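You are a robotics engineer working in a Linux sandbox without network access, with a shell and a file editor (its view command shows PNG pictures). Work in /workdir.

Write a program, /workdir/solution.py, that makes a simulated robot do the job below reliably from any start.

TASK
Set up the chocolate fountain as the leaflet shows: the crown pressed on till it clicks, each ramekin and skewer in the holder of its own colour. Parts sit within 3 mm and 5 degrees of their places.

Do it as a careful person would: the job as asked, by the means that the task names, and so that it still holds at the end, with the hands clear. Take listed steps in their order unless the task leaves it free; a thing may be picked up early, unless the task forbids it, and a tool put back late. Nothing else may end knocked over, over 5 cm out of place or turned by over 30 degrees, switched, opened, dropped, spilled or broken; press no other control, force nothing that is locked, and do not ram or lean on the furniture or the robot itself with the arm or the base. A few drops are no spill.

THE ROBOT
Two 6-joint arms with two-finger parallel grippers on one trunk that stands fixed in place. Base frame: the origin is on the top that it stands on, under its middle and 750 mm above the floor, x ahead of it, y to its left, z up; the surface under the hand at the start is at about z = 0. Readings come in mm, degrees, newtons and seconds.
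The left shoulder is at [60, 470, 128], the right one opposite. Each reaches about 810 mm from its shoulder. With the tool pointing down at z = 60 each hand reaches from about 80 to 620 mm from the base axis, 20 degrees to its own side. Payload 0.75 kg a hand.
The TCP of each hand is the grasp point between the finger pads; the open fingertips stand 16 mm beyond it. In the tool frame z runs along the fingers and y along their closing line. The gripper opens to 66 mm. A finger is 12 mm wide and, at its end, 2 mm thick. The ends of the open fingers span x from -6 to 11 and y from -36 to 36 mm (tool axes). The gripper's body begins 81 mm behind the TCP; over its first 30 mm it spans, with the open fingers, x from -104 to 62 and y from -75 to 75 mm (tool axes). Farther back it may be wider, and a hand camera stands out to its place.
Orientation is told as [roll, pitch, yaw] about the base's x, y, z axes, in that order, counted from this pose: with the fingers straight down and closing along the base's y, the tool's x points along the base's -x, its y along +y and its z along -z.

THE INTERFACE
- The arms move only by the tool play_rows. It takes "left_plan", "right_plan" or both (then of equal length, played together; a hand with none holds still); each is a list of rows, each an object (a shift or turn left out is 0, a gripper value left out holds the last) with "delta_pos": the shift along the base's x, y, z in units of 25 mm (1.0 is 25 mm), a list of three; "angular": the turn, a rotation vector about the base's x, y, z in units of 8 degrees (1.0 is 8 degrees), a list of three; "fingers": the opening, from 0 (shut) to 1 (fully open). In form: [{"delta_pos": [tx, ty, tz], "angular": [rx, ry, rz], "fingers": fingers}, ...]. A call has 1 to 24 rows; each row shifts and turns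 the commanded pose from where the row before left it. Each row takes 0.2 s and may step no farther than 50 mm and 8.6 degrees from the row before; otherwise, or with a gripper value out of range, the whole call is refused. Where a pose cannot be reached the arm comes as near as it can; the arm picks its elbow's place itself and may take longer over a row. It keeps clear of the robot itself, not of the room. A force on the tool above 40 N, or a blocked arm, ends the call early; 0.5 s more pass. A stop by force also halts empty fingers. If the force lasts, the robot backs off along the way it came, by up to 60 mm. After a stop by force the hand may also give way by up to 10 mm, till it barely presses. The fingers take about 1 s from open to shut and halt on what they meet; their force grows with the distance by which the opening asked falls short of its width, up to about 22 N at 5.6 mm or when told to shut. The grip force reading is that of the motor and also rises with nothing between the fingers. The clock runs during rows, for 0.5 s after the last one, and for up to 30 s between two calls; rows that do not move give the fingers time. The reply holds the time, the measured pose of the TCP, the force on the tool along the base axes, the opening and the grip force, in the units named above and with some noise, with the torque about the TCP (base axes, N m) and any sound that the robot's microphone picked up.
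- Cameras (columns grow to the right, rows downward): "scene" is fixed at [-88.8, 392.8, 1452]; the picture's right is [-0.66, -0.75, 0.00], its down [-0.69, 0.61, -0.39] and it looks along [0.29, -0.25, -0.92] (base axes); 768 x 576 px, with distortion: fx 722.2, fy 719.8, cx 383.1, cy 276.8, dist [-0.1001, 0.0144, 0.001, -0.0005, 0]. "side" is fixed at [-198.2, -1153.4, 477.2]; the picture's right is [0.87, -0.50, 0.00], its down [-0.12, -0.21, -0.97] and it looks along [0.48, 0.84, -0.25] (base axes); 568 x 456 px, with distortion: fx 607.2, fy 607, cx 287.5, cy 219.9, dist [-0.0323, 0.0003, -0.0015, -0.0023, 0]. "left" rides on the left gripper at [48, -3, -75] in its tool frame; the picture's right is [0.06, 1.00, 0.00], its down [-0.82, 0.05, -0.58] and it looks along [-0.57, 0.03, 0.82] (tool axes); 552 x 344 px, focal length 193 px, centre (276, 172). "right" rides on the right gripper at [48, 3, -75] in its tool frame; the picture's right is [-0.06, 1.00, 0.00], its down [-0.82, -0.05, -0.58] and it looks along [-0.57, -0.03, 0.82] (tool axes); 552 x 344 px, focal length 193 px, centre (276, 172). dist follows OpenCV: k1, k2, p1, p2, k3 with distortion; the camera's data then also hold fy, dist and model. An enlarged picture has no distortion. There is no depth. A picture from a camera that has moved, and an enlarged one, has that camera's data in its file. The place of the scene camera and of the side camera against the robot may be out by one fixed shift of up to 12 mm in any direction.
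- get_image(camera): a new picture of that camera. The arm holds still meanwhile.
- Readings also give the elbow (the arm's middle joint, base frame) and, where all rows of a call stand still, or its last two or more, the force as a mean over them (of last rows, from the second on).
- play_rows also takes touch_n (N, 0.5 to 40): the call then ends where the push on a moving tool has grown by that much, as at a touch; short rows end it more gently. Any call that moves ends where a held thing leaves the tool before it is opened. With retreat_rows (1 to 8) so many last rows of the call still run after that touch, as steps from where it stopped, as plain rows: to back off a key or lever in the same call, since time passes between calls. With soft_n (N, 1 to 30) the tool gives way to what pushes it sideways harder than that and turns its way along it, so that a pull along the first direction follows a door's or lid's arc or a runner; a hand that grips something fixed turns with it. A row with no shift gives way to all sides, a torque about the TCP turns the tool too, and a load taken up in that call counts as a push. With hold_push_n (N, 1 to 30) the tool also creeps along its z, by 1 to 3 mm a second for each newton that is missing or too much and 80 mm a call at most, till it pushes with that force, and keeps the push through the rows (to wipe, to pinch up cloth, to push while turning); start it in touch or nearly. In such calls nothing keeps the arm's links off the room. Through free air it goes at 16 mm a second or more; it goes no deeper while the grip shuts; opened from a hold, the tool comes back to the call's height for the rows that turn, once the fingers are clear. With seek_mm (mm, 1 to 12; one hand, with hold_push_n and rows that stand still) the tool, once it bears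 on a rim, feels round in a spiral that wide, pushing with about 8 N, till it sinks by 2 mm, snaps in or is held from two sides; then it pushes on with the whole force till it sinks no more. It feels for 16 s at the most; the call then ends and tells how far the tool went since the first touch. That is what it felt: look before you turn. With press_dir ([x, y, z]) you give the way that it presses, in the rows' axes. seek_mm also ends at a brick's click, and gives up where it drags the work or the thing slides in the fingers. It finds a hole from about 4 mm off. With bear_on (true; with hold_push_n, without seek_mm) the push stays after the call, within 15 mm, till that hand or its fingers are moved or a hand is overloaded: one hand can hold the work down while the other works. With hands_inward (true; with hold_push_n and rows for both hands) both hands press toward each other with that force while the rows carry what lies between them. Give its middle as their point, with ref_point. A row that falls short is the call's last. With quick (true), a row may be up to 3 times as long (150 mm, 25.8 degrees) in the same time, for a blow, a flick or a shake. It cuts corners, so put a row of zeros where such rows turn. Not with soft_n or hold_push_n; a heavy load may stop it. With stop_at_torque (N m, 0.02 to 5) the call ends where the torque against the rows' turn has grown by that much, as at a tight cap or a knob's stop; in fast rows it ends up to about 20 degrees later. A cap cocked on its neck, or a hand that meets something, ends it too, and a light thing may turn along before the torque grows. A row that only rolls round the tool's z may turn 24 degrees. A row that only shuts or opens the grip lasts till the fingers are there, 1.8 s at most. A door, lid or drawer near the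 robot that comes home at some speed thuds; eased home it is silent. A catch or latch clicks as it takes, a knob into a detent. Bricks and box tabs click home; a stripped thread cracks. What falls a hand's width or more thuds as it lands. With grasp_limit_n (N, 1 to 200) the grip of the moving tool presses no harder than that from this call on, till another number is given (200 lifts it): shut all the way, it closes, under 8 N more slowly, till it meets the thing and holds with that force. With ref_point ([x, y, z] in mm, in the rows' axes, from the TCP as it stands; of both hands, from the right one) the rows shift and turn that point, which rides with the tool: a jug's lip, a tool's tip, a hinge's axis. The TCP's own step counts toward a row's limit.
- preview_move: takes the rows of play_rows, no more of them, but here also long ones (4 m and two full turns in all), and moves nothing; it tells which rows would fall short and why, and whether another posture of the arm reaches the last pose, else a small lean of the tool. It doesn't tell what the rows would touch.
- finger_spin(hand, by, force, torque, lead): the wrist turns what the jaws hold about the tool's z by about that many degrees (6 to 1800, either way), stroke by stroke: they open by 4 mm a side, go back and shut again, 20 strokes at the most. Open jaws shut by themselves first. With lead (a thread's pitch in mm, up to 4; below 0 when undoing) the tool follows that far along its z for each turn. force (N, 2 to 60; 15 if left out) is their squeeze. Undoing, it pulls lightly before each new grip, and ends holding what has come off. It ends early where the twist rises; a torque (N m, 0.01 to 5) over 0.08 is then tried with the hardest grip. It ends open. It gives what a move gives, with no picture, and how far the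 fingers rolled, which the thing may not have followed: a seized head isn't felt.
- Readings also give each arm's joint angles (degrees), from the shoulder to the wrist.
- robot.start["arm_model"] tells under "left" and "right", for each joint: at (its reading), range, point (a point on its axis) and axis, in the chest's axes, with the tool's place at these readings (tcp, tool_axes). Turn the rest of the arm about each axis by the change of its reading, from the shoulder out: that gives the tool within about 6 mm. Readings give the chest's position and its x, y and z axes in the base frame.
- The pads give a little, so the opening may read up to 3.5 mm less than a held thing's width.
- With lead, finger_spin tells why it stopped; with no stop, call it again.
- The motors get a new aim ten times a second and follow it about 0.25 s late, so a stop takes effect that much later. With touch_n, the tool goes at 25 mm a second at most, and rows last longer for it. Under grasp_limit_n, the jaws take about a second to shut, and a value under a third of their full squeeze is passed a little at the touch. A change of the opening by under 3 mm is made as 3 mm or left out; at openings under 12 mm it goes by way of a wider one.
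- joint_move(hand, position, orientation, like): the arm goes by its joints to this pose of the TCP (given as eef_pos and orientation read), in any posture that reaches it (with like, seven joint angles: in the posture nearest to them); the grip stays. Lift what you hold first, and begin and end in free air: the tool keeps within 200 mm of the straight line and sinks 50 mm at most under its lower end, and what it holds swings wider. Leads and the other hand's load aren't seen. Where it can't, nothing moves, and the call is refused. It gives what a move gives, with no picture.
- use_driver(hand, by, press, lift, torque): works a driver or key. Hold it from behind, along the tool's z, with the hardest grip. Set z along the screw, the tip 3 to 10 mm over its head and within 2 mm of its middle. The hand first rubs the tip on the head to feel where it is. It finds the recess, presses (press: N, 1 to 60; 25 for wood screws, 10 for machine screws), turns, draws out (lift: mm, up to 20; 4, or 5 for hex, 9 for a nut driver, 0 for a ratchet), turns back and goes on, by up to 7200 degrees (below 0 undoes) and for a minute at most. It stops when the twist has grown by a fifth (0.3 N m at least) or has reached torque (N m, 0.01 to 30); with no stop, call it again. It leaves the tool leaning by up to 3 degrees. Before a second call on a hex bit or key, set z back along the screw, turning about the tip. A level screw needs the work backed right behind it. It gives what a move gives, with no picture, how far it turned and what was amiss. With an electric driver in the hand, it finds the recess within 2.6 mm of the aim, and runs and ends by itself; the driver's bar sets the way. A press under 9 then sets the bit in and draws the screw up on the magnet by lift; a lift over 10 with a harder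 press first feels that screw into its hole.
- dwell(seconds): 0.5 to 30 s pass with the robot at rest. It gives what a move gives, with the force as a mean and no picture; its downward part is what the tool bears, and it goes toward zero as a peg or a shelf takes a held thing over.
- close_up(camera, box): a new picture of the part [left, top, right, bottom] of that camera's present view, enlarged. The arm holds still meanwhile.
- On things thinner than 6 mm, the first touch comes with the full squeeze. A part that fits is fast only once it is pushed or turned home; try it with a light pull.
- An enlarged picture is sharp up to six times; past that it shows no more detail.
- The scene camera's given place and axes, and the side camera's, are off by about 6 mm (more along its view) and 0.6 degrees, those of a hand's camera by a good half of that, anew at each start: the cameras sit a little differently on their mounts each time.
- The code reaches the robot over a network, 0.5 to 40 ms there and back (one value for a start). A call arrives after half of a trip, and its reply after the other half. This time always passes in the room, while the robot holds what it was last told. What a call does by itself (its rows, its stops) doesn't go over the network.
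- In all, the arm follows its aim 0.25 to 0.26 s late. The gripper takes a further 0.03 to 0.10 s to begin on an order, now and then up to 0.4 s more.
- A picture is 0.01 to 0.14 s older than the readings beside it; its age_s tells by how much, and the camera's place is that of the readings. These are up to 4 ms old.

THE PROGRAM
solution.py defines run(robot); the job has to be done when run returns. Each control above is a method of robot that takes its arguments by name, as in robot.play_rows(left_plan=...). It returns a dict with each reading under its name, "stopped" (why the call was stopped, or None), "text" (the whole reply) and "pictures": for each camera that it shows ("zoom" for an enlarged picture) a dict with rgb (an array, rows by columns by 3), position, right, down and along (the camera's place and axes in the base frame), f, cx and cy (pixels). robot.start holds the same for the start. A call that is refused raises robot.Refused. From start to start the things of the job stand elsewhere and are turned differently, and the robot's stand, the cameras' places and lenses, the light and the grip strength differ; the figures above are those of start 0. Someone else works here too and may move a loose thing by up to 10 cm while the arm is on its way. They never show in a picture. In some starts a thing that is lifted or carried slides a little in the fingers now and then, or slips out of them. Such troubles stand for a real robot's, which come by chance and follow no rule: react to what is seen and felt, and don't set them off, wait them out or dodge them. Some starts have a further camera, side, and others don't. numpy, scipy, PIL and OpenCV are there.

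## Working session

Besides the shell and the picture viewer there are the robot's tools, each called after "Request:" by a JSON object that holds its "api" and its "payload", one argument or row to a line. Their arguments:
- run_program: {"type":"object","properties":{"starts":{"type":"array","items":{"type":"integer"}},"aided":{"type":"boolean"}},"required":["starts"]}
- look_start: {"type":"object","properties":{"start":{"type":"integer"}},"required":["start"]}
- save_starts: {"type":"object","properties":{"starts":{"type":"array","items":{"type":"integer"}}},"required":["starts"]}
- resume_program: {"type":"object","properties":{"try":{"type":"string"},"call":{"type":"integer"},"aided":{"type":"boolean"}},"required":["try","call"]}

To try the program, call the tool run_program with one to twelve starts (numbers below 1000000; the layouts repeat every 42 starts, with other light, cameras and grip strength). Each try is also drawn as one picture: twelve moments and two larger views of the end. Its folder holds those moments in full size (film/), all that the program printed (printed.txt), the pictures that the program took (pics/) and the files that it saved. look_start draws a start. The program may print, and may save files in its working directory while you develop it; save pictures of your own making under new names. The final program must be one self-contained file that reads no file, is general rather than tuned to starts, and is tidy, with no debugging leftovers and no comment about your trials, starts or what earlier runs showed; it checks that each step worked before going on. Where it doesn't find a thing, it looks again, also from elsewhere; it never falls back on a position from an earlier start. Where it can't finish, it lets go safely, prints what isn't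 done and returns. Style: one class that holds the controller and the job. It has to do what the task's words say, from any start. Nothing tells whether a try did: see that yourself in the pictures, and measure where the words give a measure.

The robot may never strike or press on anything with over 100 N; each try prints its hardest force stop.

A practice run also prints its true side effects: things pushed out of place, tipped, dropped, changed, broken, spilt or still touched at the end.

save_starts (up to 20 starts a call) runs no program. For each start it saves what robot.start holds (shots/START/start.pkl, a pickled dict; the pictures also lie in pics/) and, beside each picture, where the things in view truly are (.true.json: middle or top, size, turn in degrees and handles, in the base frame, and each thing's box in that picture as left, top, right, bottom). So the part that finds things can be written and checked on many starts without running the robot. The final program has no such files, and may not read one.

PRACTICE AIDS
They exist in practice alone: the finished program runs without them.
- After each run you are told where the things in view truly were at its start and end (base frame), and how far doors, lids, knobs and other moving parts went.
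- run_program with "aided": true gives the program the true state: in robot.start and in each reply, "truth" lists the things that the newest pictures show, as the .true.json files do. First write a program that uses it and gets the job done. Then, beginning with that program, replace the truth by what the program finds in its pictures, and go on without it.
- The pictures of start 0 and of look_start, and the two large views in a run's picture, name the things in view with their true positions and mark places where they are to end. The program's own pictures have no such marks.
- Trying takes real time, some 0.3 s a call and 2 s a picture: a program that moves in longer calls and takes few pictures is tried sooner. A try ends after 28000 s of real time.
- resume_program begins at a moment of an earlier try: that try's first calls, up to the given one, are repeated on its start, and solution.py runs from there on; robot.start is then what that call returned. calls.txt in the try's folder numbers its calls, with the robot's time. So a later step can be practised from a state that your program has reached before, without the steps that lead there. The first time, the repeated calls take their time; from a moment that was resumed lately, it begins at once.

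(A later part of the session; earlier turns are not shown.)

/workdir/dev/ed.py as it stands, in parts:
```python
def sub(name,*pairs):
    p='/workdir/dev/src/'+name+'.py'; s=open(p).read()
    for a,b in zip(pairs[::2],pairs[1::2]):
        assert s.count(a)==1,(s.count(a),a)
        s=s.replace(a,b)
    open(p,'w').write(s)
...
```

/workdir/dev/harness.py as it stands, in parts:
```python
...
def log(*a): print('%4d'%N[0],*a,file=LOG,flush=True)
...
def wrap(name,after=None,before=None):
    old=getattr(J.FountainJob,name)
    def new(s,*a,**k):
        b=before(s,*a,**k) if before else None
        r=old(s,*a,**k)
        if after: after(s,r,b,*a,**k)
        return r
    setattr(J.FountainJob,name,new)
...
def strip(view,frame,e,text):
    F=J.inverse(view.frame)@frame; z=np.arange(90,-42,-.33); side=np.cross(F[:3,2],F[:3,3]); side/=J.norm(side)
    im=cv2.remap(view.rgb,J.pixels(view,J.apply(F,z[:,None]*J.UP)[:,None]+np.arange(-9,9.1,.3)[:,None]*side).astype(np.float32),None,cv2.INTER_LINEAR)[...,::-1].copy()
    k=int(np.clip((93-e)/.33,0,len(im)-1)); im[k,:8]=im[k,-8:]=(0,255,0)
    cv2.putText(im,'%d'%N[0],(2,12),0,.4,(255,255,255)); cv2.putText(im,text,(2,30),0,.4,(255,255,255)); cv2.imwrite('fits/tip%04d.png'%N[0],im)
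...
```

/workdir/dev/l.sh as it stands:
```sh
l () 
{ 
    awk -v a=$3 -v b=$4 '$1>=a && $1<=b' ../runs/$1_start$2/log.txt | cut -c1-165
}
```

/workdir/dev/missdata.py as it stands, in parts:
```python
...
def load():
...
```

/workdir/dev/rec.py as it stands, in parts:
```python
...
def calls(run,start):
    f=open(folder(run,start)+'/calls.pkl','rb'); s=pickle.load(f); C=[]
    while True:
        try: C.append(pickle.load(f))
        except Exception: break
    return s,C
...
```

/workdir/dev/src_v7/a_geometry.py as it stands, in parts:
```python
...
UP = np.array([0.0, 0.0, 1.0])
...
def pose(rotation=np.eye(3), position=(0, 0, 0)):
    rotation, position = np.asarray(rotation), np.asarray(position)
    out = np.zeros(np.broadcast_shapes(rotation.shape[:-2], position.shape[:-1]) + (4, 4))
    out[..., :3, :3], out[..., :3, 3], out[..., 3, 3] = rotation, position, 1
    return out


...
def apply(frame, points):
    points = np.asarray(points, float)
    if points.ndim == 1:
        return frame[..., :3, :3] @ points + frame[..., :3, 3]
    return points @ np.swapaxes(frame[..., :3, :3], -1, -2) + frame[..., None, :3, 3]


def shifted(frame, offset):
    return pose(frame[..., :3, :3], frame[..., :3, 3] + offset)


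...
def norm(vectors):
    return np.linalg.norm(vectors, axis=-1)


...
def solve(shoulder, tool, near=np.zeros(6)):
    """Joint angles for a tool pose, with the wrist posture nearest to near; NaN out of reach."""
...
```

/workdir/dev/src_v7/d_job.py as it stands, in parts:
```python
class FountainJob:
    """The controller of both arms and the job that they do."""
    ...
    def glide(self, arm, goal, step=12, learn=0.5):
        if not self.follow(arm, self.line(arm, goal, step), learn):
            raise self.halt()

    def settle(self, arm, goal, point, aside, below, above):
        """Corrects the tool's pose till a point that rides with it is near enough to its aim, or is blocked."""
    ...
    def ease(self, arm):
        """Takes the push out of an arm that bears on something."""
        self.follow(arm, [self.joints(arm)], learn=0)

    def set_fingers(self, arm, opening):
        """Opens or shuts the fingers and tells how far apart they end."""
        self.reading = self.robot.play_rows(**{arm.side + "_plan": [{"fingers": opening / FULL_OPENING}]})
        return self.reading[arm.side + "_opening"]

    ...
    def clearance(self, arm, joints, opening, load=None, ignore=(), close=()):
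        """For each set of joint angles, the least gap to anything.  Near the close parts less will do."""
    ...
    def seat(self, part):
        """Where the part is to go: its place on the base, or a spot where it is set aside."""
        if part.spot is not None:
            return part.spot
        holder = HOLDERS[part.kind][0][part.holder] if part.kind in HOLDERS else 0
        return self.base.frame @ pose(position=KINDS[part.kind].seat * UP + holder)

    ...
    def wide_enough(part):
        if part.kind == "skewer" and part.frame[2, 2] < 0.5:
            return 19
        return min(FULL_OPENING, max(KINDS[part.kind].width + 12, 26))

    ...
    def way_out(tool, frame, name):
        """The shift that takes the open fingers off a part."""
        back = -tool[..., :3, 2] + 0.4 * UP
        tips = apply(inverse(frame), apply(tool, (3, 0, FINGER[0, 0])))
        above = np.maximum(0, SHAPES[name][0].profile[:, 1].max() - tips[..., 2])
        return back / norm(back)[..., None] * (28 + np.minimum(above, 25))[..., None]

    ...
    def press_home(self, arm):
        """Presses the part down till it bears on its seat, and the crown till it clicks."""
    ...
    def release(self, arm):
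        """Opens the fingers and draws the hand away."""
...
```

```bash
cd /workdir/dev && sed -n 826,1380p src/d_job.py
```

```text
            for thing in [self.base] + placed:
                thing.frame = move @ thing.frame

    # ------------------------------------------------------------ choosing grips

    def held(self):
        return [arm.part for arm in self.arms.values() if arm.part]

    def seat(self, part):
        """Where the part is to go: its place on the base, or a spot where it is set aside."""
        if part.spot is not None:
            return part.spot
        holder = HOLDERS[part.kind][0][part.holder] if part.kind in HOLDERS else 0
        return self.base.frame @ pose(position=KINDS[part.kind].seat * UP + holder)

    def lift_for(self, part, grip):
        """How far the part has to be raised to come free, also from the fountain itself."""
        off = apply(inverse(self.seat(part)), part.frame[:3, 3])
        return max(grip.lift, (KINDS[part.kind].rise - off[2]) * (norm(off[:2]) < 15))

    def hold_for(self, part, grip, lean):
        """The part's pose in the tool's frame when the tool leans by so many degrees from its axis."""
        rotation, point = turn(1, -lean * DEG) @ DOWNWARD, apply(part.frame, (grip.low + 6) * UP)
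        depth = min(grip.depth, max(3.0, point[2] - self.floor(point) - 1.5))
        corner = 6.25 * abs(math.sin(lean * DEG))
        height = depth * math.cos(lean * DEG) + (grip.low + corner if abs(lean) <= 90 else grip.high - corner)
        return inverse(pose(rotation, height * UP - rotation @ (3.2, 0, FINGER[0, 0] - depth)))

    @staticmethod
    def wide_enough(part):
        if part.kind == "skewer" and part.frame[2, 2] < 0.5:
            return 19
        return min(FULL_OPENING, max(KINDS[part.kind].width + 12, 26))

    @staticmethod
    def way_out(tool, frame, name):
        """The shift that takes the open fingers off a part."""
        back = -tool[..., :3, 2] + 0.4 * UP
        tips = apply(inverse(frame), apply(tool, (3, 0, FINGER[0, 0])))
        above = np.maximum(0, SHAPES[name][0].profile[:, 1].max() - tips[..., 2])
        return back / norm(back)[..., None] * (28 + np.minimum(above, 25))[..., None]

    def stances(self, arm, part, grip, hold, frame, rise, spins):
        """Cost and tool pose for each way round a part at frame: to come or go open, and to lift or lower it."""
        tools = frame @ pose(turn(2, spins)) @ inverse(hold)
        out, joints = self.way_out(tools, frame, part.kind), solve(arm.shoulder, tools)
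        moves = [solve(arm.shoulder, shifted(tools, shift), joints)
                 for shift in (out / 2, out, rise * UP / 2, rise * UP)]
        cost = strain(joints)
        for moved in moves:
            cost = np.maximum(cost, strain(moved))
            cost[abs(moved - joints).max(1) > 50 * DEG] = np.inf
        for failed in self.failed_stances:
            unlike = ((tools - failed)[:, :3] ** 2 / (0.4, 0.4, 0.4, 40 ** 2)).sum((1, 2))
            cost += 4 * np.exp(-unlike)
        able = np.flatnonzero(cost < np.inf)
        if len(able):
            was, part.frame = part.frame, frame
            away = [] if self.other(arm).part and frame is was else [self.other(arm)]
            gaps = [self.clearance(arm, posture[able], self.wide_enough(part), ignore=away, close=[part]) + more
                    for posture, more in ((joints, 0), (moves[0], 0), (moves[1], -3))]
            gaps += [self.clearance(arm, posture[able], grip.width, ignore=away + [part]) for posture in moves[2:]]
            gaps, part.frame = np.array(gaps), was
            cost[able] += np.where(gaps.min(0) < self.least_gap, np.inf, (np.maximum(0, 14 - gaps) ** 2).sum(0) / 50)
        return cost, tools

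    def best_stance(self, arm, part, grip, hold, frame, rise, near=None):
        """Cost and tool pose of the cheapest stance; with near, among those close to that tool pose."""
        spins, extra = np.arange(0, 360, 10) * DEG, 0
        if frame[2, 2] < 0.9:
            spins = np.r_[spins, math.atan2(frame[2, 1], frame[2, 0]) + np.array([0, np.pi])]
        if near is not None:
            between = inverse(frame) @ near @ hold
            turns = np.array([0, -5, 5, -10, 10, -15, 15])
            spins = math.atan2(between[1, 0] - between[0, 1], between[0, 0] + between[1, 1]) + turns * DEG
            extra = abs(turns) / 5
        cost, tools = self.stances(arm, part, grip, hold, frame, rise, spins)
        return cost.min(), tools[(cost + extra).argmin()]

    def plan(self, part, goal, rise, arms=None, grip=None):
        """The best arm and lean to take the part where it lies and bring it to the goal; cost inf if none."""
        grip, best = grip or KINDS[part.kind], Record(cost=np.inf)
        lift = 0 if among(part, self.held()) else self.lift_for(part, grip)
        for lean in sorted(grip.leans, key=lambda lean: abs(lean - grip.lean)):
            hold = self.hold_for(part, grip, lean)
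            for arm in arms or self.arms.values():
                cost = ((lean - grip.lean) / min(30, np.ptp(grip.leans) / 3)) ** 2
                if cost < best.cost:
                    more, tool = self.best_stance(arm, part, grip, hold, part.frame, lift)
                    cost += more
                if cost < best.cost:
                    cost += self.best_stance(arm, part, grip, hold, goal, rise)[0]
                if cost < best.cost:
                    best = Record(cost=cost, arm=arm, grip=grip, hold=hold, tool=tool, lift=lift, lean=lean)
        return best

    def spare_poses(self, part):
        """Poses in which the part can be set down with room round it: upright ones, then lying ones."""
        grid = np.array([(x, y, 0.0) for x in range(130, int(self.rack[0, 3]) - 70, 15) for y in range(-400, 401, 15)])
        reach = SHAPES[part.kind][0].radius + 8
        level = self.floor(grid, reach) == self.floor(grid, -reach)
        grid[:, 2] = self.floor(grid)
        room = np.minimum.reduce([norm(grid[:, :2] - shoulder[:2]) - 170 for shoulder in SHOULDERS.values()]
                                 + [norm(grid[:, :2]) - 90])
        for thing in self.fixtures + self.parts:
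            if thing is not part and thing.frame is not None:
                for item in SHAPES[thing.kind]:
                    centre = apply(thing.frame, item.at + item.middle)
                    room = np.minimum(room, norm((grid - centre)[:, :2]) - item.radius)
        grid, room = grid[level & (room > reach)], room[level & (room > reach)]
        merit = np.minimum(room - reach, 35) - 0.1 * norm(grid - self.base.frame[:3, 3] * (0.8, 0.3, 1))
        spots = grid[peaks(grid, merit, 6, 70)]
        poses = [pose(position=spot) for spot in spots if part.kind != "skewer"]
        tilts = (83, 68) if part.kind == "skewer" else [tilt for tilt in KINDS[part.kind].rests if tilt > 80]
        for tilt, spot in itertools.product(tilts, spots[:2]):
            frames = self.resting_poses(part.kind, tilt, spot)
            poses += list(frames[::len(frames) // 6])
        return poses

    def plan_relay(self, part, limit):
        """A plan that sets the part down where a second grip can bring it home, both cheaper than limit."""
        was, best = part.frame, Record(cost=np.inf)
        for spot in self.spare_poses(part) if self.plan(part, was, 0).cost < np.inf else ():
            part.frame = spot
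            onward = self.plan(part, self.seat(part), KINDS[part.kind].rise).cost
            part.frame = was
            if onward < min(limit, best.cost):
                plan = self.plan(part, spot, KINDS[part.kind].lift)
                plan.cost, plan.spot = max(plan.cost, onward), spot
                best = plan if plan.cost < min(limit, best.cost) else best
            if best.cost < 4:
                break
        return best

    def plan_passing(self, part):
        """A plan that brings a skewer to its holder by way of the other hand."""
        was, best = part.frame, Record(cost=np.inf)
        for placer in self.arms.values():
            part.frame = self.meeting()
            onward = self.plan(part, self.seat(part), KINDS[part.kind].rise, [placer]).cost
            part.frame = was
            for arm, grip, bother in ((self.other(placer), BY_THE_NECK, 3), (placer, BY_THE_END, 8)):
                if onward + bother < best.cost:
                    plan = self.plan(part, self.meeting(), 0, [arm], grip)
                    plan.cost = max(plan.cost, onward) + bother
                    best = plan if plan.cost < best.cost else best
        return best

    # ------------------------------------------------------------ taking

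    def aim_at(self, arm, part, plan, tool):
        """Looks at the part from just off the tool's pose; gives the pose that grips it and how far aside to come."""
        planned, grasped, aside = middle(part.kind, part.frame), apply(part.frame, 105 * UP), np.zeros(3)
        self.approach(arm, tool, self.way_out(tool, part.frame, part.kind))
        if not self.look_at(arm.side, part, 3, 3, least=LIKELY):
            part.refuted.append(planned)
            self.lose(part)
            raise RuntimeError("the " + part.kind + " is not where it was")
        if self.held():
            error = apply(part.frame, 105 * UP) - grasped
            arm.shoulder, part.frame = arm.shoulder - error, shifted(part.frame, -error)
        else:
            near = [other for other in self.parts if other is not part and not other.placed
                    and other.frame is not None and norm(middle(other.kind, other.frame) - planned) < 230]
            self.review(near)
            if any(other.frame is None for other in near):
                raise RuntimeError("something has been moved")
            if part.kind == "skewer" and part.frame[2, 2] > 0.99:
                # The fingers are to stand it upright in its socket, where it would wedge if it leant.
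                across = np.cross(UP, np.cross(tool[:3, 1], UP))
                lean = across * (across @ part.frame[:3, 2])
                part.frame, aside = with_axis(part.frame, part.frame[:3, 2] - lean), 85 * lean
        self.least_gap = min(self.least_gap, 0)
        cost, tool = self.best_stance(arm, part, plan.grip, plan.hold, part.frame, plan.lift, near=tool)
        if cost == np.inf:
            raise RuntimeError("no room for the fingers at the " + part.kind)
        return tool, aside

    def close_in(self, arm, part, plan):
        """Goes to the part and grips it."""
        tool = self.stance = plan.tool
        arm.opening = self.wide_enough(part)
        for _ in range(3):
            tool, aside = self.aim_at(arm, part, plan, tool)
            out = self.way_out(tool, part.frame, part.kind)
            if norm(shifted(tool, out)[:3, 3] - self.tool(arm)[:3, 3]) < 12:
                break
        self.glide(arm, shifted(tool, 0.6 * out + aside))
        self.glide(arm, shifted(tool, 0.1 * out + aside), step=8)
        self.settle(arm, tool, PADS, 1.2, 0.8, 1.3)
        if norm(apply(self.tool(arm), PADS) - apply(tool, PADS)) > 5:
            raise RuntimeError("the fingers don't get round the " + part.kind)
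        width = self.set_fingers(arm, 0)
        if not plan.grip.width - 6 < width < plan.grip.width + 4:
            raise RuntimeError("the grip on the " + part.kind + " failed")
        arm.part, arm.grip, arm.hold, arm.opening = part, plan.grip, inverse(self.tool(arm)) @ part.frame, width
        arm.sighted, self.least_gap = False, GAPS[0]

    def lift(self, arm, height):
        """Raises the part; lets it go again if it drags its rack up with it or slides in the fingers."""
        part, start, hold = arm.part, self.tool(arm), arm.hold
        if part.kind == "skewer":
            self.glide(arm, shifted(start, 18 * UP), step=6)
            if self.tool(arm)[2, 3] < start[2, 3] + 14 - part.tries / 2:
                self.glide(arm, shifted(start, -2 * UP), step=6)
                self.release(arm)
                raise RuntimeError("the skewer sticks")
        self.glide(arm, shifted(start, height * UP), step=8)
        self.look_in_hand(arm)
        slide = (middle(part.kind, start @ hold) - middle(part.kind, start @ arm.hold))[2]
        if slide > 3 and part.kind not in ("auger", "tower", "skewer") and part.tries < 6:
            self.glide(arm, shifted(start, (slide + 4) * UP), step=6)
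            self.glide(arm, shifted(start, (slide - 1) * UP), step=3, learn=0)
            self.release(arm)
            raise RuntimeError("the " + part.kind + " slid in the fingers")

    def fetch(self, part):
        """Picks the part up in the way that gets it to its place, directly or by a detour; gives the arm."""
        for self.least_gap in GAPS:
            plan = self.plan(part, self.seat(part), KINDS[part.kind].rise)
            if plan.cost > (4 if part.kind == "skewer" else 10):
                detour = self.plan_passing(part) if part.kind == "skewer" else self.plan_relay(part, plan.cost - 3)
                plan = detour if detour.cost < plan.cost else plan
            if plan.cost < np.inf:
                break
        else:
            self.lose(part)
            raise RuntimeError("no grip suits the " + part.kind)
        self.close_in(plan.arm, part, plan)
        part.last_seen, part.refuted, part.trust = None, [], 1
        part.backdrop = Record(view=self.last_glance, place=part.frame)
        self.lift(plan.arm, plan.lift)
        part.spot = getattr(plan, "spot", None)
        return plan.arm

    def meeting(self):
        """Where a skewer is passed from hand to hand: between the mast and the fountain."""
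        return pose(position=(max(self.base.frame[0, 3] - 150, 160), 0, 150))

    def hand_over(self, giver):
        """Passes a skewer to the other hand, which takes whichever end of the handle is free."""
        part, taker = giver.part, self.other(giver)
        cost, tool = self.best_stance(giver, part, giver.grip, giver.hold, self.meeting(), 0)
        if cost == np.inf:
            raise RuntimeError("the skewer can't be held out")
        self.approach(giver, tool, 0)
        self.look_in_hand(giver)
        for self.least_gap in (GAPS[0], 1, -1):
            if giver.grip is BY_THE_NECK:
                plan = self.plan(part, self.seat(part), KINDS[part.kind].rise, [taker])
            else:
                plan = self.plan(part, part.frame, 0, [taker], BY_THE_NECK)
            if plan.cost < np.inf:
                break
        else:
            raise RuntimeError("the other hand can't take the skewer")
        self.close_in(taker, part, plan)
        giver.part, giver.opening = None, 30
        self.set_fingers(giver, giver.opening)
        away = self.tool(giver)
        self.glide(giver, shifted(away, -60 * away[:3, 2]), step=15)
        self.park(giver)
        self.look_in_hand(taker)
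        return taker

    # ------------------------------------------------------------ placing

    def align(self, arm, part, view, point):
        """Corrects the arm's model so that near a point it agrees with what the part goes on."""
        if part.kind in ON_THE_TOWER:
            group = [other for other in self.parts if other.placed and other.kind in ("tower",) + ON_THE_TOWER]
        else:
            group = [self.base] + [other for other in self.parts if other.placed and other.kind in ORDER[:2]]
        fit = locate(view, bodies(group), point, doubt_of(self.base.frame, 1.8, 0.4, 0.5), self.others(group))
        if fit.score < FOUND or len(fit.edges.points) < 20:
            return False
        arm.shoulder, view.frame = arm.shoulder - fit.motion[:3], shifted(view.frame, -fit.motion[:3])
        part.frame = shifted(part.frame, -fit.motion[:3])
        return True

    def seat_view(self, arm, part):
        """A view of the part and the surroundings of its seat."""
        around = circle(30, -25, 8) if part.kind in ON_THE_TOWER else circle(90, 0, 8)
        return self.take_view(arm.side, np.r_[outline(part), apply(self.seat(part), around)], 15)

    def look_at_seat(self, arm, height):
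        """Measures the part in the hand and what it goes on in one view.  False if the latter doesn't show."""
        part = arm.part
        part.frame = self.tool(arm) @ arm.hold
        view = self.seat_view(arm, part)
        self.look_in_hand(arm, view)
        return self.align(arm, part, view, apply(self.seat(part), height * UP))

    def over_seat(self, arm, height):
        """The tool's pose that holds its part so high over the seat, turned as it is now."""
        seat = self.seat(arm.part)
        frame = with_axis(self.tool(arm) @ arm.hold, seat[:3, 2])
        return pose(frame[:3, :3], seat[:3, 3] + height * UP) @ inverse(arm.hold)

    def height(self, arm):
        """How high the held part is over its seat."""
        return apply(self.tool(arm), arm.hold[:3, 3])[2] - self.seat(arm.part)[2, 3]

    def press(self, arm, height, aside=0, stir=0.0):
        """Lowers the part toward a height, stirring it round at the end; tells the height it got to."""
        goal = shifted(self.over_seat(arm, height), aside)
        path = self.line(arm, goal, 4)
        if stir:
            turns = [polar(stir * min(1, k / 3, (18 - k) / 3), 45 * k) for k in range(1, 19)]
            path += list(solve(arm.shoulder, shifted(goal, np.array(turns)), path[-1]))
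        self.follow(arm, path, learn=0)
        self.check_grip(arm)
        return self.height(arm)

    def descend(self, arm, height):
        """Lowers the part in stages, so that it can't be forced if it jams."""
        while self.height(arm) > height + 6:
            aim = max(height, self.height(arm) - 24)
            if self.press(arm, aim) > aim + 6 and self.press(arm, aim, stir=2) > aim + 6:
                raise RuntimeError("the " + arm.part.kind + " jams")

    def pass_gate(self, arm, height, level, aside):
        """Lines the part up over a narrow place and lowers it in; backs off and tries again if it sticks."""
        nudges = (NUDGES - (KINDS[arm.part.kind].near, 0, 0)) @ turn(2, self.joints(arm)[0]).T
        for attempt, nudge in enumerate(nudges):
            self.descend(arm, height + 6)
            if self.height(arm) < height + 1.5:
                self.glide(arm, self.over_seat(arm, height + 6), step=6)
            if aside < 2:
                self.look_at_seat(arm, height + level)
            self.settle(arm, shifted(self.over_seat(arm, height + 4), nudge), apply(arm.hold, level * UP),
                        aside, 2.5, 5)
            if (aside >= 2 or self.press(arm, height - 8, nudge) < height - 3.5
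                    or self.press(arm, height - 9, nudge, 2.5 + attempt / 3) < height - (2 if attempt > 1 else 3.5)):
                return
        raise RuntimeError("the " + arm.part.kind + " doesn't go in")

    def press_home(self, arm):
        """Presses the part down till it bears on its seat, and the crown till it clicks."""
        part = arm.part
        if part.kind == "crown" and part.spot is None:
            for push in (4, 10, 16, 22, 28, 34):
                self.press(arm, -push)
                if self.clicked:
                    return
        elif self.press(arm, -3) > min(KINDS[part.kind].gates[-1][0] / 3, 3.5) and part.spot is None:
            self.press(arm, -6, stir=2)

    def place(self, arm):
        """Brings the held part over its seat, lowers it home and lets it go."""
        part = arm.part
        details, home = KINDS[part.kind], part.spot is None
        rise, gates = (details.rise, details.gates) if home else (details.lift, ())
        cost, tool = self.best_stance(arm, part, arm.grip, arm.hold, self.seat(part), rise)
        if cost == np.inf:
            raise RuntimeError("the " + part.kind + " can't be placed as it is held")
        self.stance, arm.sighted = tool, False
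        self.approach(arm, tool, rise * UP)
        if part.kind == "skewer" and home:
            self.sight_tip(arm)
        if not home:
            self.look_in_hand(arm)
        elif not self.look_at_seat(arm, gates[0][0]):
            self.review_base()
        if norm(self.over_seat(arm, rise)[:2, 3] - self.tool(arm)[:2, 3]) > 35:
            raise RuntimeError("the " + part.kind + " is not over its place")
        self.glide(arm, self.over_seat(arm, gates[0][0] + 14 if gates else rise - 8))
        for gate in gates:
            self.pass_gate(arm, *gate)
        self.descend(arm, 4)
        if part.kind == "skewer" and home and part.tries < 7:
            self.check_entered(arm)
        self.press_home(arm)
        self.release(arm)
        view = self.seat_view(arm, part)
        if home:
            self.align(arm, part, view, part.frame[:3, 3])
        if part.kind == "skewer" and home:
            part.frame = self.seat(part)
            found = self.fit_part(view, part, part.frame, 1.5, 1.5).score > FOUND + 0.1
        else:
            found = self.look_at(arm.side, part, 1.5, 2, view)
        part.spot = None
        if not found:
            self.lose(part)

    def release(self, arm):
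        """Opens the fingers and draws the hand away."""
        self.ease(arm)
        part, tool = arm.part, self.tool(arm)
        part.frame = tool @ arm.hold
        arm.part, arm.opening = None, self.wide_enough(part)
        self.set_fingers(arm, arm.opening)
        self.glide(arm, shifted(tool, self.way_out(tool, part.frame, part.kind)), step=8)

    def check_seated(self, part):
        """Counts the part as placed if it was last seen in its seat."""
        if part.frame is not None:
            seat = self.seat(part)
            off = inverse(seat) @ part.frame
            slack = 1.8 if part.kind in ("auger", "skewer") else 1
            seated = max(norm(off[:2, 3]) / 3.5, abs(off[2, 3]) / 3, angle_between(off[:3, 2], UP) / DEG / 4.5) < slack
            part.placed = seated and (part.kind != "crown" or self.clicked or part.tries > 3)
            if part.placed:
                part.frame = pose(with_axis(part.frame, UP)[:3, :3], seat[:3, 3])
        return part.placed

    # ------------------------------------------------------------ recovering

    def back_off(self, arm):
        """Takes the hand clear of the work, with its part if that is still between the fingers."""
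        part = arm.part
        # Only the tower can slide on to a narrower step of its own and still be held.
        if part and self.set_fingers(arm, 0) < (27 if part.kind == "tower" else arm.opening - 4):
            part.frame, part.spot, arm.part = self.tool(arm) @ arm.hold, None, None
            self.lose(part)
        if arm.part:
            part.frame, arm.opening = self.tool(arm) @ arm.hold, self.reading[arm.side + "_opening"]
            if self.clearance(arm, self.joints(arm), arm.opening, (part, arm.hold)) < 20:
                self.glide(arm, shifted(self.tool(arm), self.lift_for(part, arm.grip) * UP), step=8, learn=0)
        elif not arm.parked:
            self.set_fingers(arm, arm.opening)
            tool = self.tool(arm)
            if self.clearance(arm, self.joints(arm), arm.opening) < 15:
                self.glide(arm, shifted(tool, 15 * UP - 35 * tool[:3, 2]), step=8, learn=0)

    def set_aside(self, arm):
        """Puts the held part down in a free spot or, failing that, on whatever lies below."""
        part = arm.part
        for spot in self.spare_poses(part):
            if self.best_stance(arm, part, arm.grip, arm.hold, spot, KINDS[part.kind].lift)[0] < np.inf:
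                part.spot = spot
                self.attempt(self.place, arm)
                break
        if arm.part:
            for _ in range(30):
                goal = shifted(self.tool(arm), -15 * UP)
                if not self.follow(arm, self.line(arm, goal, 5), learn=0) or self.tool(arm)[2, 3] > goal[2, 3] + 7:
                    break
            self.release(arm)
            self.lose(part)
        part.spot = None

    def recover(self, part):
        """Gets back to a known state after a step went wrong."""
        if self.stance is not None:
            self.failed_stances.append(self.stance)
        self.least_gap = GAPS[0]
        for arm in sorted(self.arms.values(), key=lambda arm: arm.part is not None):
            self.attempt(self.back_off, arm)
            if arm.part is None and self.other(arm).part:
                self.attempt(self.park, arm)
        for arm in self.arms.values():
            if arm.part is None:
                self.park(arm)
            elif part.tries % 2 == 0 and arm.grip is KINDS["skewer"]:
                arm.grip = BY_THE_END
            elif self.stance is None and part.tries > 1 or part.tries % (6 if part.kind == "skewer" else 2) == 0:
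                self.set_aside(arm)
                self.park(arm)
        if not self.held():
            self.review_all()
            if part.tries % 3 == 0 and part.trust < CERTAIN + 0.05:
                # A thing that can't be got at may have been mistaken for the part.
                self.lose(part)
                part.refuted += [middle(part.kind, part.last_seen)] if part.last_seen is not None else []

    def review_all(self):
        self.review_base()
        loose = [part for part in self.parts if part.frame is not None and not part.placed]
        for side in (-1, 1):
            self.review([part for part in loose if part.frame is not None
                         and side * (part.frame[1, 3] - self.base.frame[1, 3]) > 0])
        self.review([part for part in self.parts if part.placed])

    def attempt(self, step, *arguments):
        """Runs a step and tells whether it got through."""
        try:
            step(*arguments)
        except self.troubles as trouble:
            self.last_trouble = str(trouble)
            return False
        return True

    # ------------------------------------------------------------ the whole job

    def get_ready(self):
        self.park_both()
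        self.fixtures, self.parts, self.sightings = [], [], []
        self.base = self.rack = None
        self.base = Record(kind="base", frame=self.find_base())
        self.fixtures.append(self.base)
        self.calibrate()
        self.register_scene()
        self.survey()

    def install(self, part):
        """Brings a part to its place, or a stage nearer to it."""
        arm, self.stance = next((arm for arm in self.arms.values() if arm.part is part), None), None
        if arm is None:
            self.glance()
            for lost in self.parts:
                if lost is not part and lost.frame is None and lost.tries < 2:
                    lost.tries += not self.attempt(self.find_again, lost)
            if part.frame is None:
                self.find_again(part)
            self.park_both()
            if self.check_seated(part):
                return
            arm = self.fetch(part)
        else:
            self.look_in_hand(arm)
        while arm.grip is not KINDS[part.kind]:
            arm = self.hand_over(arm)
        self.place(arm)
        self.check_seated(part)

    def finish(self):
        for arm in self.arms.values():
            if arm.part:
                self.attempt(self.set_aside, arm)
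            self.park(arm)
        self.review_all()

    def run(self):
        if not any(self.attempt(self.get_ready) for _ in range(3)):
            print("Not done: nothing was set up, because", self.last_trouble)
            return
        for _ in range(3):
            while todo := [part for part in self.parts if not part.placed]:
                part = min((part for part in todo if part.kind == todo[0].kind),
                           key=lambda part: (not among(part, self.held()), part.tries // 2))
                part.tries += 1
                if part.tries > 14:
                    break
                if not self.attempt(self.install, part):
                    self.attempt(self.recover, part)
            self.attempt(self.finish)
            if todo or all(part.placed for part in self.parts):
                break
        left = [part.kind for part in self.parts if not part.placed]
        if left:
            print("Not in place:", ", ".join(left), "-", self.last_trouble)
        elif not self.clicked:
            print("All parts are in place, but the crown was not heard to click.")
        else:
            print("The fountain is set up.")


def run(robot):
    FountainJob(robot).run()
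```

```bash
cd /workdir/dev && grep -n -i "skewer\|TUBES\|tube" src/a_geometry.py src/b_vision.py; sed -n 345,410p src/d_job.py
```

```text
src/a_geometry.py:1:"""Sets up the chocolate fountain: ramekins, basin, auger, tower, tiers, crown, skewers.
src/a_geometry.py:195:    "tube": [(7.8, 12, 1, 1), (7.8, 42, 1, 0), (5.4, 42, .7, 0), (2.4, 39, 1, 0), (2.4, 12, 0, 0)],
src/a_geometry.py:223:    "skewer": [(0, 0, 0, 1), (1.9, 3.2, 0, 1), (1.9, 78.8, 0, 1), (6, 81.3, .7, 1), (6, 126, 0, 1),
src/a_geometry.py:228:TUBES = [polar(120, degrees) for degrees in (86, 65, 44, -44, -65, -86)]
src/a_geometry.py:241:SHAPES["base"] = [solid("plate")] + [solid("ring", at) for at in RINGS] + [solid("tube", at) for at in TUBES]
src/a_geometry.py:243:SHAPES["full rack"] = [solid(name, at) for at in SOCKETS for name in ("socket", "skewer")]
src/b_vision.py:333:    """How plainly a skewer's shaft shows at each height: by a colour that is no blend of those on its two sides."""
src/b_vision.py:342:    """At what height the shaft of a skewer at frame is seen to end, and how plainly."""
src/b_vision.py:349:    """Whether a skewer that should enter a tube at that height leaves its dark bore empty, or covers its wall."""
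            part.frame, part.trust = fit.frame, max(part.trust, fit.evidence)
        return fit.score >= least

    def check_grip(self, arm):
        if abs(self.reading[arm.side + "_opening"] - arm.opening) > 4:
            raise RuntimeError("the " + arm.part.kind + " has slipped")

    def look_in_hand(self, arm, view=None):
        """Measures how the part really sits between the fingers, in which it may have slid or swung."""
        self.check_grip(arm)
        part = arm.part
        part.frame = self.tool(arm) @ arm.hold
        view = view or self.take_view(arm.side, outline(part), 20)
        tool = view.frame @ inverse(arm.mount)
        fit = self.fit_part(view, part, tool @ arm.hold, *((0.3, 0.3) if arm.sighted else (1.2, 2.5)))
        if fit.score < FOUND and arm.sighted:
            arm.sighted = False
            raise RuntimeError("the skewer has moved in the fingers")
        if fit.score < (FOUND if part.kind == "skewer" else 0.58):
            slides, swings = ((8, 20), range(-60, 61, 15)) if fit.score < FOUND + 0.05 else ((8,), (0,))
            guesses = [shifted(tool @ arm.hold, -slide * UP)
                       for slide in ((8, 20, 32, 44) if part.kind == "tower" else slides)]
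            guesses += [tool @ twist(np.r_[0, 0, 0, 0, swing * DEG, 0], PADS) @ arm.hold for swing in swings]
            rivals = telling(self.fit_part(view, part, frame, 4, 6) for frame in guesses)
            fit = max([fit] + rivals, key=lambda rival: rival.score + 0.08 * (rival is fit))
        if fit.score < (0.36 if part.kind == "auger" else FOUND):
            raise RuntimeError("the " + part.kind + " doesn't show in the hand")
        part.frame, arm.hold = fit.frame, inverse(tool) @ fit.frame

    def view_shaft(self, arm, height):
        """A view of the held skewer and its pose; None where another part may hide its shaft at that height."""
        frame = self.tool(arm) @ arm.hold
        view = self.take_view(arm.side, apply(frame, [-70 * UP, 128 * UP]), 12)
        around = apply(frame, np.concatenate([circle(5, height + z, 6) for z in (-5, 10)]))
        if not hidden(bodies(part for part in self.parts if part.placed), view.frame[:3, 3], around).any():
            return view, view.frame @ inverse(arm.mount) @ arm.hold

    def sight_tip(self, arm):
        """Corrects a held skewer's tilt, which its outline hardly tells, by where views agree that its tip is."""
        self.look_in_hand(arm)
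        over, votes = self.over_seat(arm, KINDS["skewer"].rise - 2), []
        inward = over[:3, 1] * np.sign(over[:3, 1] @ (self.base.frame - self.seat(arm.part))[:3, 3])
        for aside in (13, 20, -22, 16, -13, 10):
            self.glide(arm, shifted(over, aside * inward))
            seen = self.view_shaft(arm, 0)
            votes.append(shaft_end(*seen) if seen else (0, 0))
            ends, weights = np.transpose(votes)
            agree = abs(ends - ends[:, None]) < 3.5
            support = np.where(agree, 1, -0.5) @ weights
            if support.max() > 1.15:
                end, eye = np.average(ends, weights=weights * agree[support.argmax()]), arm.mount[:3, 3]
                tip, ray = apply(arm.hold, [0 * UP, end * UP]) - eye
                lever = tip + eye - PADS
                swing = np.cross(lever, ray * norm(tip) / norm(ray) - tip) / (lever @ tip / norm(tip)) ** 2
                arm.hold, arm.sighted = twist(np.r_[0, 0, 0, swing], PADS) @ arm.hold, True
                return
        raise RuntimeError("the skewer's tip doesn't show")

    def check_entered(self, arm):
        """Makes sure that a lowered skewer's shaft goes into its holder's mouth, and not past it."""
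        mouth = KINDS["skewer"].gates[0][0] - self.height(arm)
        seen = self.view_shaft(arm, mouth)
        if seen and misses_mouth(*seen, mouth):
            raise RuntimeError("the skewer has missed its holder")

    def lookout(self, arm, target, aside=0, lean=0, roll=0, beyond=0, nearest=320):
```

```bash
cd /workdir/dev && cat rec.py; cat wrapper.py; python - <<'E'
import rec,numpy as np
for run,start in((43,161),(43,159),(42,158)):
    s,C=rec.calls(run,start); out=[]
    for name,kw,r in C:
        if name=='play_rows':
            k=[k for k in kw if k.endswith('_plan')][0]
            if len(kw[k])==1 and 'delta_pos' not in kw[k][0]: out.append((round(kw[k][0]['fingers']*66,1),r[k[:-5]+'_opening']))
    print(out[-14:])
E
. ./l.sh; l 043 161 371 420; grep -n "^FINGER\|^PADS\|^GRIPPER" -A3 src/a_geometry.py
```

```text
import pickle, numpy as np, cv2, glob
import job as J
def folder(run,start): return '/workdir/runs/%03d_start%d'%(run,start)
def calls(run,start):
    f=open(folder(run,start)+'/calls.pkl','rb'); s=pickle.load(f); C=[]
    while True:
        try: C.append(pickle.load(f))
        except Exception: break
    return s,C
def picture(C,n):
    p=dict(next(iter(C[n-1][2]['pictures'].values()))); p['rgb']=cv2.imdecode(p['rgb'],1); return p
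class Fake:
    class Refused(Exception): pass
def state(run,start,tag):
    s=J.FountainJob.__new__(J.FountainJob); s.__dict__.update(pickle.load(open(folder(run,start)+'/state_%s.pkl'%tag,'rb'))); s.robot=Fake(); s.troubles=(RuntimeError,); s.__dict__.setdefault("least_gap",2.5); s.__dict__.setdefault("first_plans",[])
    return s
import os; os.environ['OPENBLAS_NUM_THREADS']='1'
import sys; sys.path.insert(0,'/workdir/dev')
from harness import run
[(30.0, 30.0), (26.0, 25.7), (0.0, 10.6), (26.0, 25.7), (0.0, 9.6), (0.0, 10.6), (30.0, 29.4), (26.0, 25.7), (0.0, 10.6), (26.0, 25.7), (0.0, 10.6), (0.0, 10.6), (30.0, 29.7), (26.0, 25.7)]
[(0.0, 10.7), (26.0, 25.7), (0.0, 10.7), (0.0, 10.4), (30.0, 30.6), (26.0, 26.4), (0.0, 10.7), (26.0, 25.7), (0.0, 10.5), (0.0, 10.5), (30.0, 30.6), (26.0, 26.5), (0.0, 10.7), (26.0, 25.7)]
[(0.0, 10.7), (26.0, 25.7), (0.0, 10.4), (0.0, 10.3), (30.0, 30.4), (26.0, 26.3), (0.0, 10.7), (26.0, 25.7), (0.0, 8.6), (0.0, 10.7), (30.0, 29.5), (26.0, 25.7), (0.0, 10.7), (26.0, 25.7)]
 371    locate align tower score 0.62 n 152 [-0.5 -0.5  0.2] [ 0.05 -0.27 -0.  ] sd [0.11 0.16 0.22]
 371    fit look_at right crown 0.72 n293 [399.4  22.  204.4] t0.3 moved [-1.7 -3.5  0.3] 1.2deg
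 371 DONE crown [-1.  -1.6  1.4] t0.3
 371 INSTALL skewer [ 511.2 -153.    24. ] t1.9 658s
 373   travel right [-50. -15.  85.   0. 100.   0.] err [-1.3  0.1  0.4]
 374   plan ('right', 20, 0.9) 0.1s
 375   travel right [ 28.  27.  61.  17.  79. -54.] err [-1.1  0.3  0.4]
 376    fit look_at right skewer 0.84 n68 [ 509.8 -151.3   21.8] t3.5 moved [-0.2 -0.1 -2.3] 2.0deg
 377    fit review scene skewer 0.00 n0 [ 512.3 -270.8   24. ] t3.1 moved [0. 0. 0.] 0.0deg
 377    fit review scene skewer 0.00 n0 [ 512.2 -309.4   24. ] t1.2 moved [0. 0. 0.] 0.0deg
 377    fit review scene skewer 0.00 n0 [ 512.6 -349.2   24. ] t3.0 moved [0. 0. 0.] 0.0deg
 377    fit review scene skewer 0.00 n0 [ 511.6 -231.5   24. ] t1.5 moved [0. 0. 0.] 0.0deg
 377    fit review scene skewer 0.00 n0 [ 510.5 -197.8   24. ] t4.6 moved [0. 0. 0.] 0.0deg
 383   settle 4 [-0.7  0.2 -0.5]
 384   grip 0 -> 10.6
 387    fit look_in_hand right skewer 0.84 n69 [ 509.8 -153.    64.4] t3.2 moved [0.7 0.1 0.6] 0.7deg
 388   travel right [43. 38. 42.  2. 81. -7.] err [ 0.1  0.5 -0.5]
 389    fit look_in_hand right skewer 0.80 n82 [486.5 -59.5  75.2] t0.6 moved [-0.2 -0.2 -0.2] 0.6deg
 391   tip 0.0 0.77
 393   tip 0.5 0.79
 394    fit look_in_hand right skewer 0.67 n81 [471.7 -45.3  72.7] t0.6 moved [ 0.2  0.1 -0. ] 0.2deg
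 394    locate align plate score 0.72 n 201 [ 0.7 -1.5 -1.1] [ 0.11  0.26 -0.07] sd [0.2  0.21 0.61]
 396   push to 36 h 34.7 off [-0.5 -0. ] F [20.6, 18.5, 5.9]
 397    fit look_in_hand right skewer 0.79 n80 [486.9 -59.7  58.5] t0.3 moved [-0.1 -0.1 -0. ] 0.1deg
 397    locate align plate score 0.72 n 205 [ 0.1 -0.2 -0.4] [ 0.03  0.19 -0.11] sd [0.16 0.24 0.47]
 397   settle 0 [-0.1  0.7  1. ]
 398   push to 22 h 22.8 off [-1.   0.2] F [18.7, 17.7, 3.8]
 399   push to 4 h 4.5 off [-0.9  0.6] F [2.4, 1.4, 5.4]
 400   mouth 1.59 0.24
 401   push to -3 h 0.7 off [-1.   0.4] F [-0.2, 0.1, 3.3]
 405    locate align plate score 0.71 n 219 [-0.   0.2 -0.2] [ 0.08  0.19 -0.19] sd [0.16 0.2  0.4 ]
 405    fit place right skewer 0.83 n80 [488.8 -58.1  23.3] t2.6 moved [-1.5  1.7 -0.7] 2.6deg
 405 DONE skewer [0. 0. 0.] t0.0
 405 INSTALL skewer [ 512.3 -270.8   24. ] t3.1 702s
 406   travel right [-50. -15.  85.   0. 100.   0.] err [-1.5 -0.8  1.3]
 408   plan None 0.2s
 408   PASS ('right', 90, 3.4)
 410   swing right [ 11. -12. 146.   8. -13.  -6.] [ 11. -12. 146.   8. -13.  -6.]
 411   travel right [ 38.  16. 143.  29. -74. -11.] err [-0.6 -0.3  0.3]
 412    fit look_at right skewer 0.74 n85 [ 511.3 -270.7   23.6] t2.7 moved [-0.4 -0.6 -0.4] 0.8deg
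 417   settle 2 [ 0.1  0.5 -0.7]
 418   grip 0 -> 9.6
112:PADS = np.array([3.0, 0.0, 8.0])
113-# Cross-sections of a finger in the tool frame: z, least x, greatest x, thickness.
114:FINGER = np.array([(16, -3, 9.5, 2.5), (0, -7, 11.5, 6), (-25, -16, 18, 14), (-50, -27, 27, 24),
115-                   (-75, -27, 27, 28)])
116-# Spheres (x, y, z, radius) that cover the gripper's rail, its motor and both camera housings.
117:GRIPPER = np.array([(x, y, -97, 19) for x in (-9, 13) for y in (-59, -35, -12, 12, 35, 59)]
118-                   + [(0, 0, -130, 36), (0, 0, -165, 36), (-46, 0, -128, 22), (49, 0, -84, 17)]
119-                   + [(x, y, z, 21) for x, z in ((-86, -116), (-70, -110)) for y in (-9, 9)])
120-
```

```bash
cd /workdir/dev && cat > /tmp/e1.py <<'E'
import sys; sys.path.insert(0,'/workdir/dev')
from ed import *
sub('d_job', '''        self.press_home(arm)
        self.release(arm)
''','''        self.press_home(arm)
        self.release(arm, rock=part.kind == "skewer" and home)
''', '''    def release(self, arm):
        """Opens the fingers and draws the hand away."""
        self.ease(arm)
        part, tool = arm.part, self.tool(arm)
        part.frame = tool @ arm.hold
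        arm.part, arm.opening = None, self.wide_enough(part)
        self.set_fingers(arm, arm.opening)
        self.glide(arm, shifted(tool, self.way_out(tool, part.frame, part.kind)), step=8)
''','''    def release(self, arm, rock=False):
        """Opens the fingers and draws the hand away."""
        self.ease(arm)
        part, tool = arm.part, self.tool(arm)
        part.frame = tool @ arm.hold
        arm.part, arm.opening = None, self.wide_enough(part)
        if rock:
            tool = self.rock(arm, part, tool)
        self.set_fingers(arm, arm.opening)
        self.glide(arm, shifted(tool, self.way_out(tool, part.frame, part.kind)), step=8)

    def rock(self, arm, part, tool):
        """Tips a skewer to one side and part of the way back, and gives the tool's last pose.

        That brings its tip to the middle of the holder, from where it can lean only half as far.
        """
        handle, opening = apply(arm.hold, 107 * UP), arm.opening
        centred = shifted(tool, (apply(self.seat(part), 107 * UP) - apply(tool, handle)) * (1, 1, 0))
        sides = np.array([1, -1])[:, None] * tool[:3, 1] * (1, 1, 0)
        joints = solve(arm.shoulder, shifted(centred, 8.5 * sides), self.joints(arm))
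        gaps = np.nan_to_num(self.clearance(arm, joints, 22, ignore=[part]), nan=-1)
        if gaps.max() < 2 or gaps.min() < -2 or norm(centred[:3, 3] - tool[:3, 3]) > 6:
            return tool
        side, arm.opening = sides[gaps.argmax()], 22
        for offset in (8.5, -4.7):
            self.set_fingers(arm, arm.opening)
            tool = shifted(centred, offset * side)
            self.settle(arm, tool, handle, 0.6, 2, 2)
            self.set_fingers(arm, 16)
        arm.opening = opening
        return tool
''')
E
python /tmp/e1.py; ./mk.sh; cat >> harness.py <<'E'
def a_rock(s,r,b,arm,part,tool):
    h=J.apply(s.tool(arm),J.apply(arm.hold,107*J.UP))-J.apply(s.seat(part),107*J.UP); h0=J.apply(tool,J.apply(arm.hold,107*J.UP))-J.apply(s.seat(part),107*J.UP)
    log('  ROCK' if r is not tool else '  ROCK skipped','before',h0.round(1),'after y %.1f x %.1f'%(h@tool[:3,1],h@tool[:3,0]),'y',tool[:3,1].round(2))
wrap('rock',a_rock)
wrap('set_fingers',lambda s,r,b,arm,o: log('  nudge',r,s.reading[arm.side+'_grasp_force'],s.reading[arm.side+'_ft_force']) if o in(16,22) else 0)
def resume(path):
    def body(robot):
        s=J.FountainJob.__new__(J.FountainJob); s.__dict__.update(pickle.load(open(path,'rb'))); s.robot=robot; s.troubles=(RuntimeError,ValueError,robot.Refused)
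        for a in s.arms.values():
            a.grip=None
        s.get_ready=lambda: None; s.run()
    return body
E
cat > ../solution.py <<'E'
import os; os.environ['OPENBLAS_NUM_THREADS']='1'
import sys; sys.path.insert(0,'/workdir/dev')
import harness
def run(robot): harness.run(robot, harness.resume(open('/workdir/dev/resume.txt').read().strip()))
E
echo /workdir/runs/043_start161/state_0371.pkl > resume.txt; sed -n 368,374p ../runs/043_start161/calls.txt | cut -c1-150; grep -n "def solve" -A32 src/a_geometry.py
```

```text
368 534.9 s play_rows
369 535.8 s play_rows
370 537.8 s play_rows
371 537.8 s close_up
372 543.4 s play_rows
373 544.1 s play_rows
374 544.1 s close_up
133:def solve(shoulder, tool, near=np.zeros(6)):
134-    """Joint angles for a tool pose, with the wrist posture nearest to near; NaN out of reach."""
135-    wrist = tool[..., :3, 3] - (LINKS[4, 2] + LINKS[5, 2]) * tool[..., :3, 2] - shoulder
136-    upper, fore = norm(LINKS[1]), LINKS[2, 2] + LINKS[3, 2]
137-    with np.errstate(invalid="ignore"):
138-        bend = np.arccos((norm(wrist) ** 2 - upper ** 2 - fore ** 2) / (2 * upper * fore))
139-    waist = np.arctan2(wrist[..., 1], wrist[..., 0])
140-    lean = (np.arctan2(norm(wrist[..., :2]), wrist[..., 2])
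141-            - np.arctan2(fore * np.sin(bend), upper + fore * np.cos(bend)))
142-    rest = np.swapaxes(turn(2, waist) @ turn(1, lean + bend), -1, -2) @ tool[..., :3, :3]
143-    first, second = (np.stack([waist, lean - ELBOW_STRAIGHT, bend + ELBOW_STRAIGHT,
144-                               np.arctan2(sign * rest[..., 1, 2], sign * rest[..., 0, 2]),
145-                               sign * np.arccos(np.clip(rest[..., 2, 2], -1, 1)),
146-                               np.arctan2(sign * rest[..., 2, 1], -sign * rest[..., 2, 0])], -1)
147-                     for sign in (1, -1))
148-    nearer = abs(first - near)[..., 3] <= abs(second - near)[..., 3]
149-    return np.where(nearer[..., None], first, second)
150-
151-
152-def lag(joints, way):
153-    """By how much each joint trails its command, from the arm's weight and the way it last turned."""
154-    _, (_, elbow, _, wrist) = chain(np.zeros(3), joints)
155-    outreach = (elbow + wrist) @ polar(1, joints[0] / DEG) / 600
156-    sag = np.array([0, -0.25 - 0.85 * outreach, -0.55, 0, -0.05, 0])
157-    friction = np.array([0.12, 0.24 + 0.48 * abs(outreach), 0.38, 0.12, 0.18, 0.12])
158-    return (sag + friction * way) * DEG
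159-
160-
161-def span(first, second):
162-    """A length for the way between two postures."""
163-    ends = [chain(np.zeros(3), joints)[0][..., :3, 3] for joints in (first, second)]
164-    return np.maximum(norm(ends[1] - ends[0]), 250 * abs(second - first).max(-1))
165-
```

Request:
{"api": "resume_program", "payload": {
  "try": "043_start161",
  "call": 371
}}

```text
start 161: the program ran to its end; ended at 538 s after 0 calls; force stops 0; side effects: none; picture: runs/044_start161/film.png
truly, at the start (base frame, mm): fountain base middle [397.0, 21.0, 54.0], turned -90.0 degrees; fountain basin middle [456.0, 258.0, 32.0], turned -90.0 degrees; auger middle [497.0, 393.0, 95.0], turned -90.0 degrees; fountain tower middle [433.0, -154.0, 77.0], turned 3.0 degrees; large tier middle [278.0, 386.0, 27.0], turned -92.0 degrees; medium tier middle [305.0, 233.0, 25.0], turned -90.0 degrees; small tier middle [544.0, -431.0, 18.0], turned -104.0 degrees; strawberry ramekin middle [255.0, -189.0, 34.0], turned 143.0 degrees; sponge ramekin middle [198.0, -339.0, 27.0], turned -82.0 degrees; marshmallow ramekin middle [331.0, -296.0, 34.0], turned -126.0 degrees; dipping skewer middle [505.0, -194.0, 88.0], turned -90.0 degrees; dipping skewer middle [502.0, -352.0, 88.0], turned -90.0 degrees; dipping skewer middle [502.0, -274.0, 88.0], turned -90.0 degrees; dipping skewer middle [505.0, -158.0, 88.0], turned -90.0 degrees; dipping skewer middle [506.0, -312.0, 88.0], turned -90.0 degrees; dipping skewer middle [505.0, -236.0, 88.0], turned -90.0 degrees
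truly, at the end (base frame, mm): fountain base middle [397.0, 21.0, 54.0], turned -90.0 degrees; fountain basin middle [398.0, 21.0, 98.0], turned -110.0 degrees; auger middle [397.0, 21.0, 153.0], turned -128.0 degrees; fountain tower middle [398.0, 20.0, 147.0], turned 91.0 degrees; large tier middle [399.0, 20.0, 136.0], turned -110.0 degrees; medium tier middle [398.0, 20.0, 165.0], turned -82.0 degrees; small tier middle [398.0, 20.0, 191.0], turned -42.0 degrees; strawberry ramekin middle [322.0, 93.0, 46.0], turned 133.0 degrees; sponge ramekin middle [292.0, 21.0, 46.0], turned 64.0 degrees; marshmallow ramekin middle [322.0, -52.0, 46.0], turned -95.0 degrees; dipping skewer middle [505.0, -193.0, 88.0], turned -90.0 degrees; dipping skewer middle [502.0, -352.0, 88.0], turned -90.0 degrees; dipping skewer middle [502.0, -274.0, 88.0], turned -90.0 degrees; dipping skewer middle [505.0, -159.0, 88.0], turned -90.0 degrees; dipping skewer middle [506.0, -311.0, 88.0], turned -90.0 degrees; dipping skewer middle [505.0, -237.0, 88.0], turned -90.0 degrees
%04d'%N[0])
                                                                                           ~~~~^^^^^^^^^^^^^^^
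  File "/workdir/dev/harness.py", line 56, in dump
    def dump(s,tag): pickle.dump(state(s),open('state_%s.pkl'%tag,'wb'))
                     ~~~~~~~~~~~^^^^^^^^^^^^^^^^^^^^^^^^^^^^^^^^^^^^^^^^
AttributeError: Can't get local object 'resume.<locals>.body.<locals>.<lambda>'
```

```bash
cd /workdir/dev && sed -i 's/s.get_ready=lambda: None; s.run()/J.FountainJob.get_ready=lambda s: None; s.run()/' harness.py && tail -3 harness.py
```

```text
            a.grip=None
        J.FountainJob.get_ready=lambda s: None; s.run()
    return body
```

Request:
{"api": "resume_program", "payload": {
  "try": "043_start161",
  "call": 371
}}

```text
start 161: the program ran to its end; ended at 900 s after 300 calls; force stops 0; side effects: none; picture: runs/045_start161/film.png
truly, at the start (base frame, mm): fountain base middle [397.0, 21.0, 54.0], turned -90.0 degrees; fountain basin middle [456.0, 258.0, 32.0], turned -90.0 degrees; auger middle [497.0, 393.0, 95.0], turned -90.0 degrees; fountain tower middle [433.0, -154.0, 77.0], turned 3.0 degrees; large tier middle [278.0, 386.0, 27.0], turned -92.0 degrees; medium tier middle [305.0, 233.0, 25.0], turned -90.0 degrees; small tier middle [544.0, -431.0, 18.0], turned -104.0 degrees; strawberry ramekin middle [255.0, -189.0, 34.0], turned 143.0 degrees; sponge ramekin middle [198.0, -339.0, 27.0], turned -82.0 degrees; marshmallow ramekin middle [331.0, -296.0, 34.0], turned -126.0 degrees; dipping skewer middle [505.0, -194.0, 88.0], turned -90.0 degrees; dipping skewer middle [502.0, -352.0, 88.0], turned -90.0 degrees; dipping skewer middle [502.0, -274.0, 88.0], turned -90.0 degrees; dipping skewer middle [505.0, -158.0, 88.0], turned -90.0 degrees; dipping skewer middle [506.0, -312.0, 88.0], turned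 -90.0 degrees; dipping skewer middle [505.0, -236.0, 88.0], turned -90.0 degrees
truly, at the end (base frame, mm): fountain base middle [397.0, 21.0, 54.0], turned -90.0 degrees; fountain basin middle [398.0, 21.0, 98.0], turned -110.0 degrees; auger middle [397.0, 21.0, 153.0], turned -128.0 degrees; fountain tower middle [398.0, 20.0, 147.0], turned 91.0 degrees; large tier middle [399.0, 20.0, 136.0], turned -110.0 degrees; medium tier middle [398.0, 20.0, 165.0], turned -82.0 degrees; small tier middle [398.0, 20.0, 191.0], turned -42.0 degrees; strawberry ramekin middle [322.0, 93.0, 46.0], turned 133.0 degrees; sponge ramekin middle [292.0, 21.0, 46.0], turned 64.0 degrees; marshmallow ramekin middle [322.0, -52.0, 46.0], turned -95.0 degrees; dipping skewer middle [404.0, 143.0, 88.0], turned 6.0 degrees; dipping skewer middle [445.0, 131.0, 88.0], turned 45.0 degrees; dipping skewer middle [480.0, 106.0, 88.0], turned 45.0 degrees; dipping skewer middle [481.0, -64.0, 88.0], turned -126.0 degrees; dipping skewer middle [447.0, -91.0, 88.0], turned -90.0 degrees; dipping skewer middle [409.0, -98.0, 88.0], turned -70.0 degrees
The fountain is set up.
```

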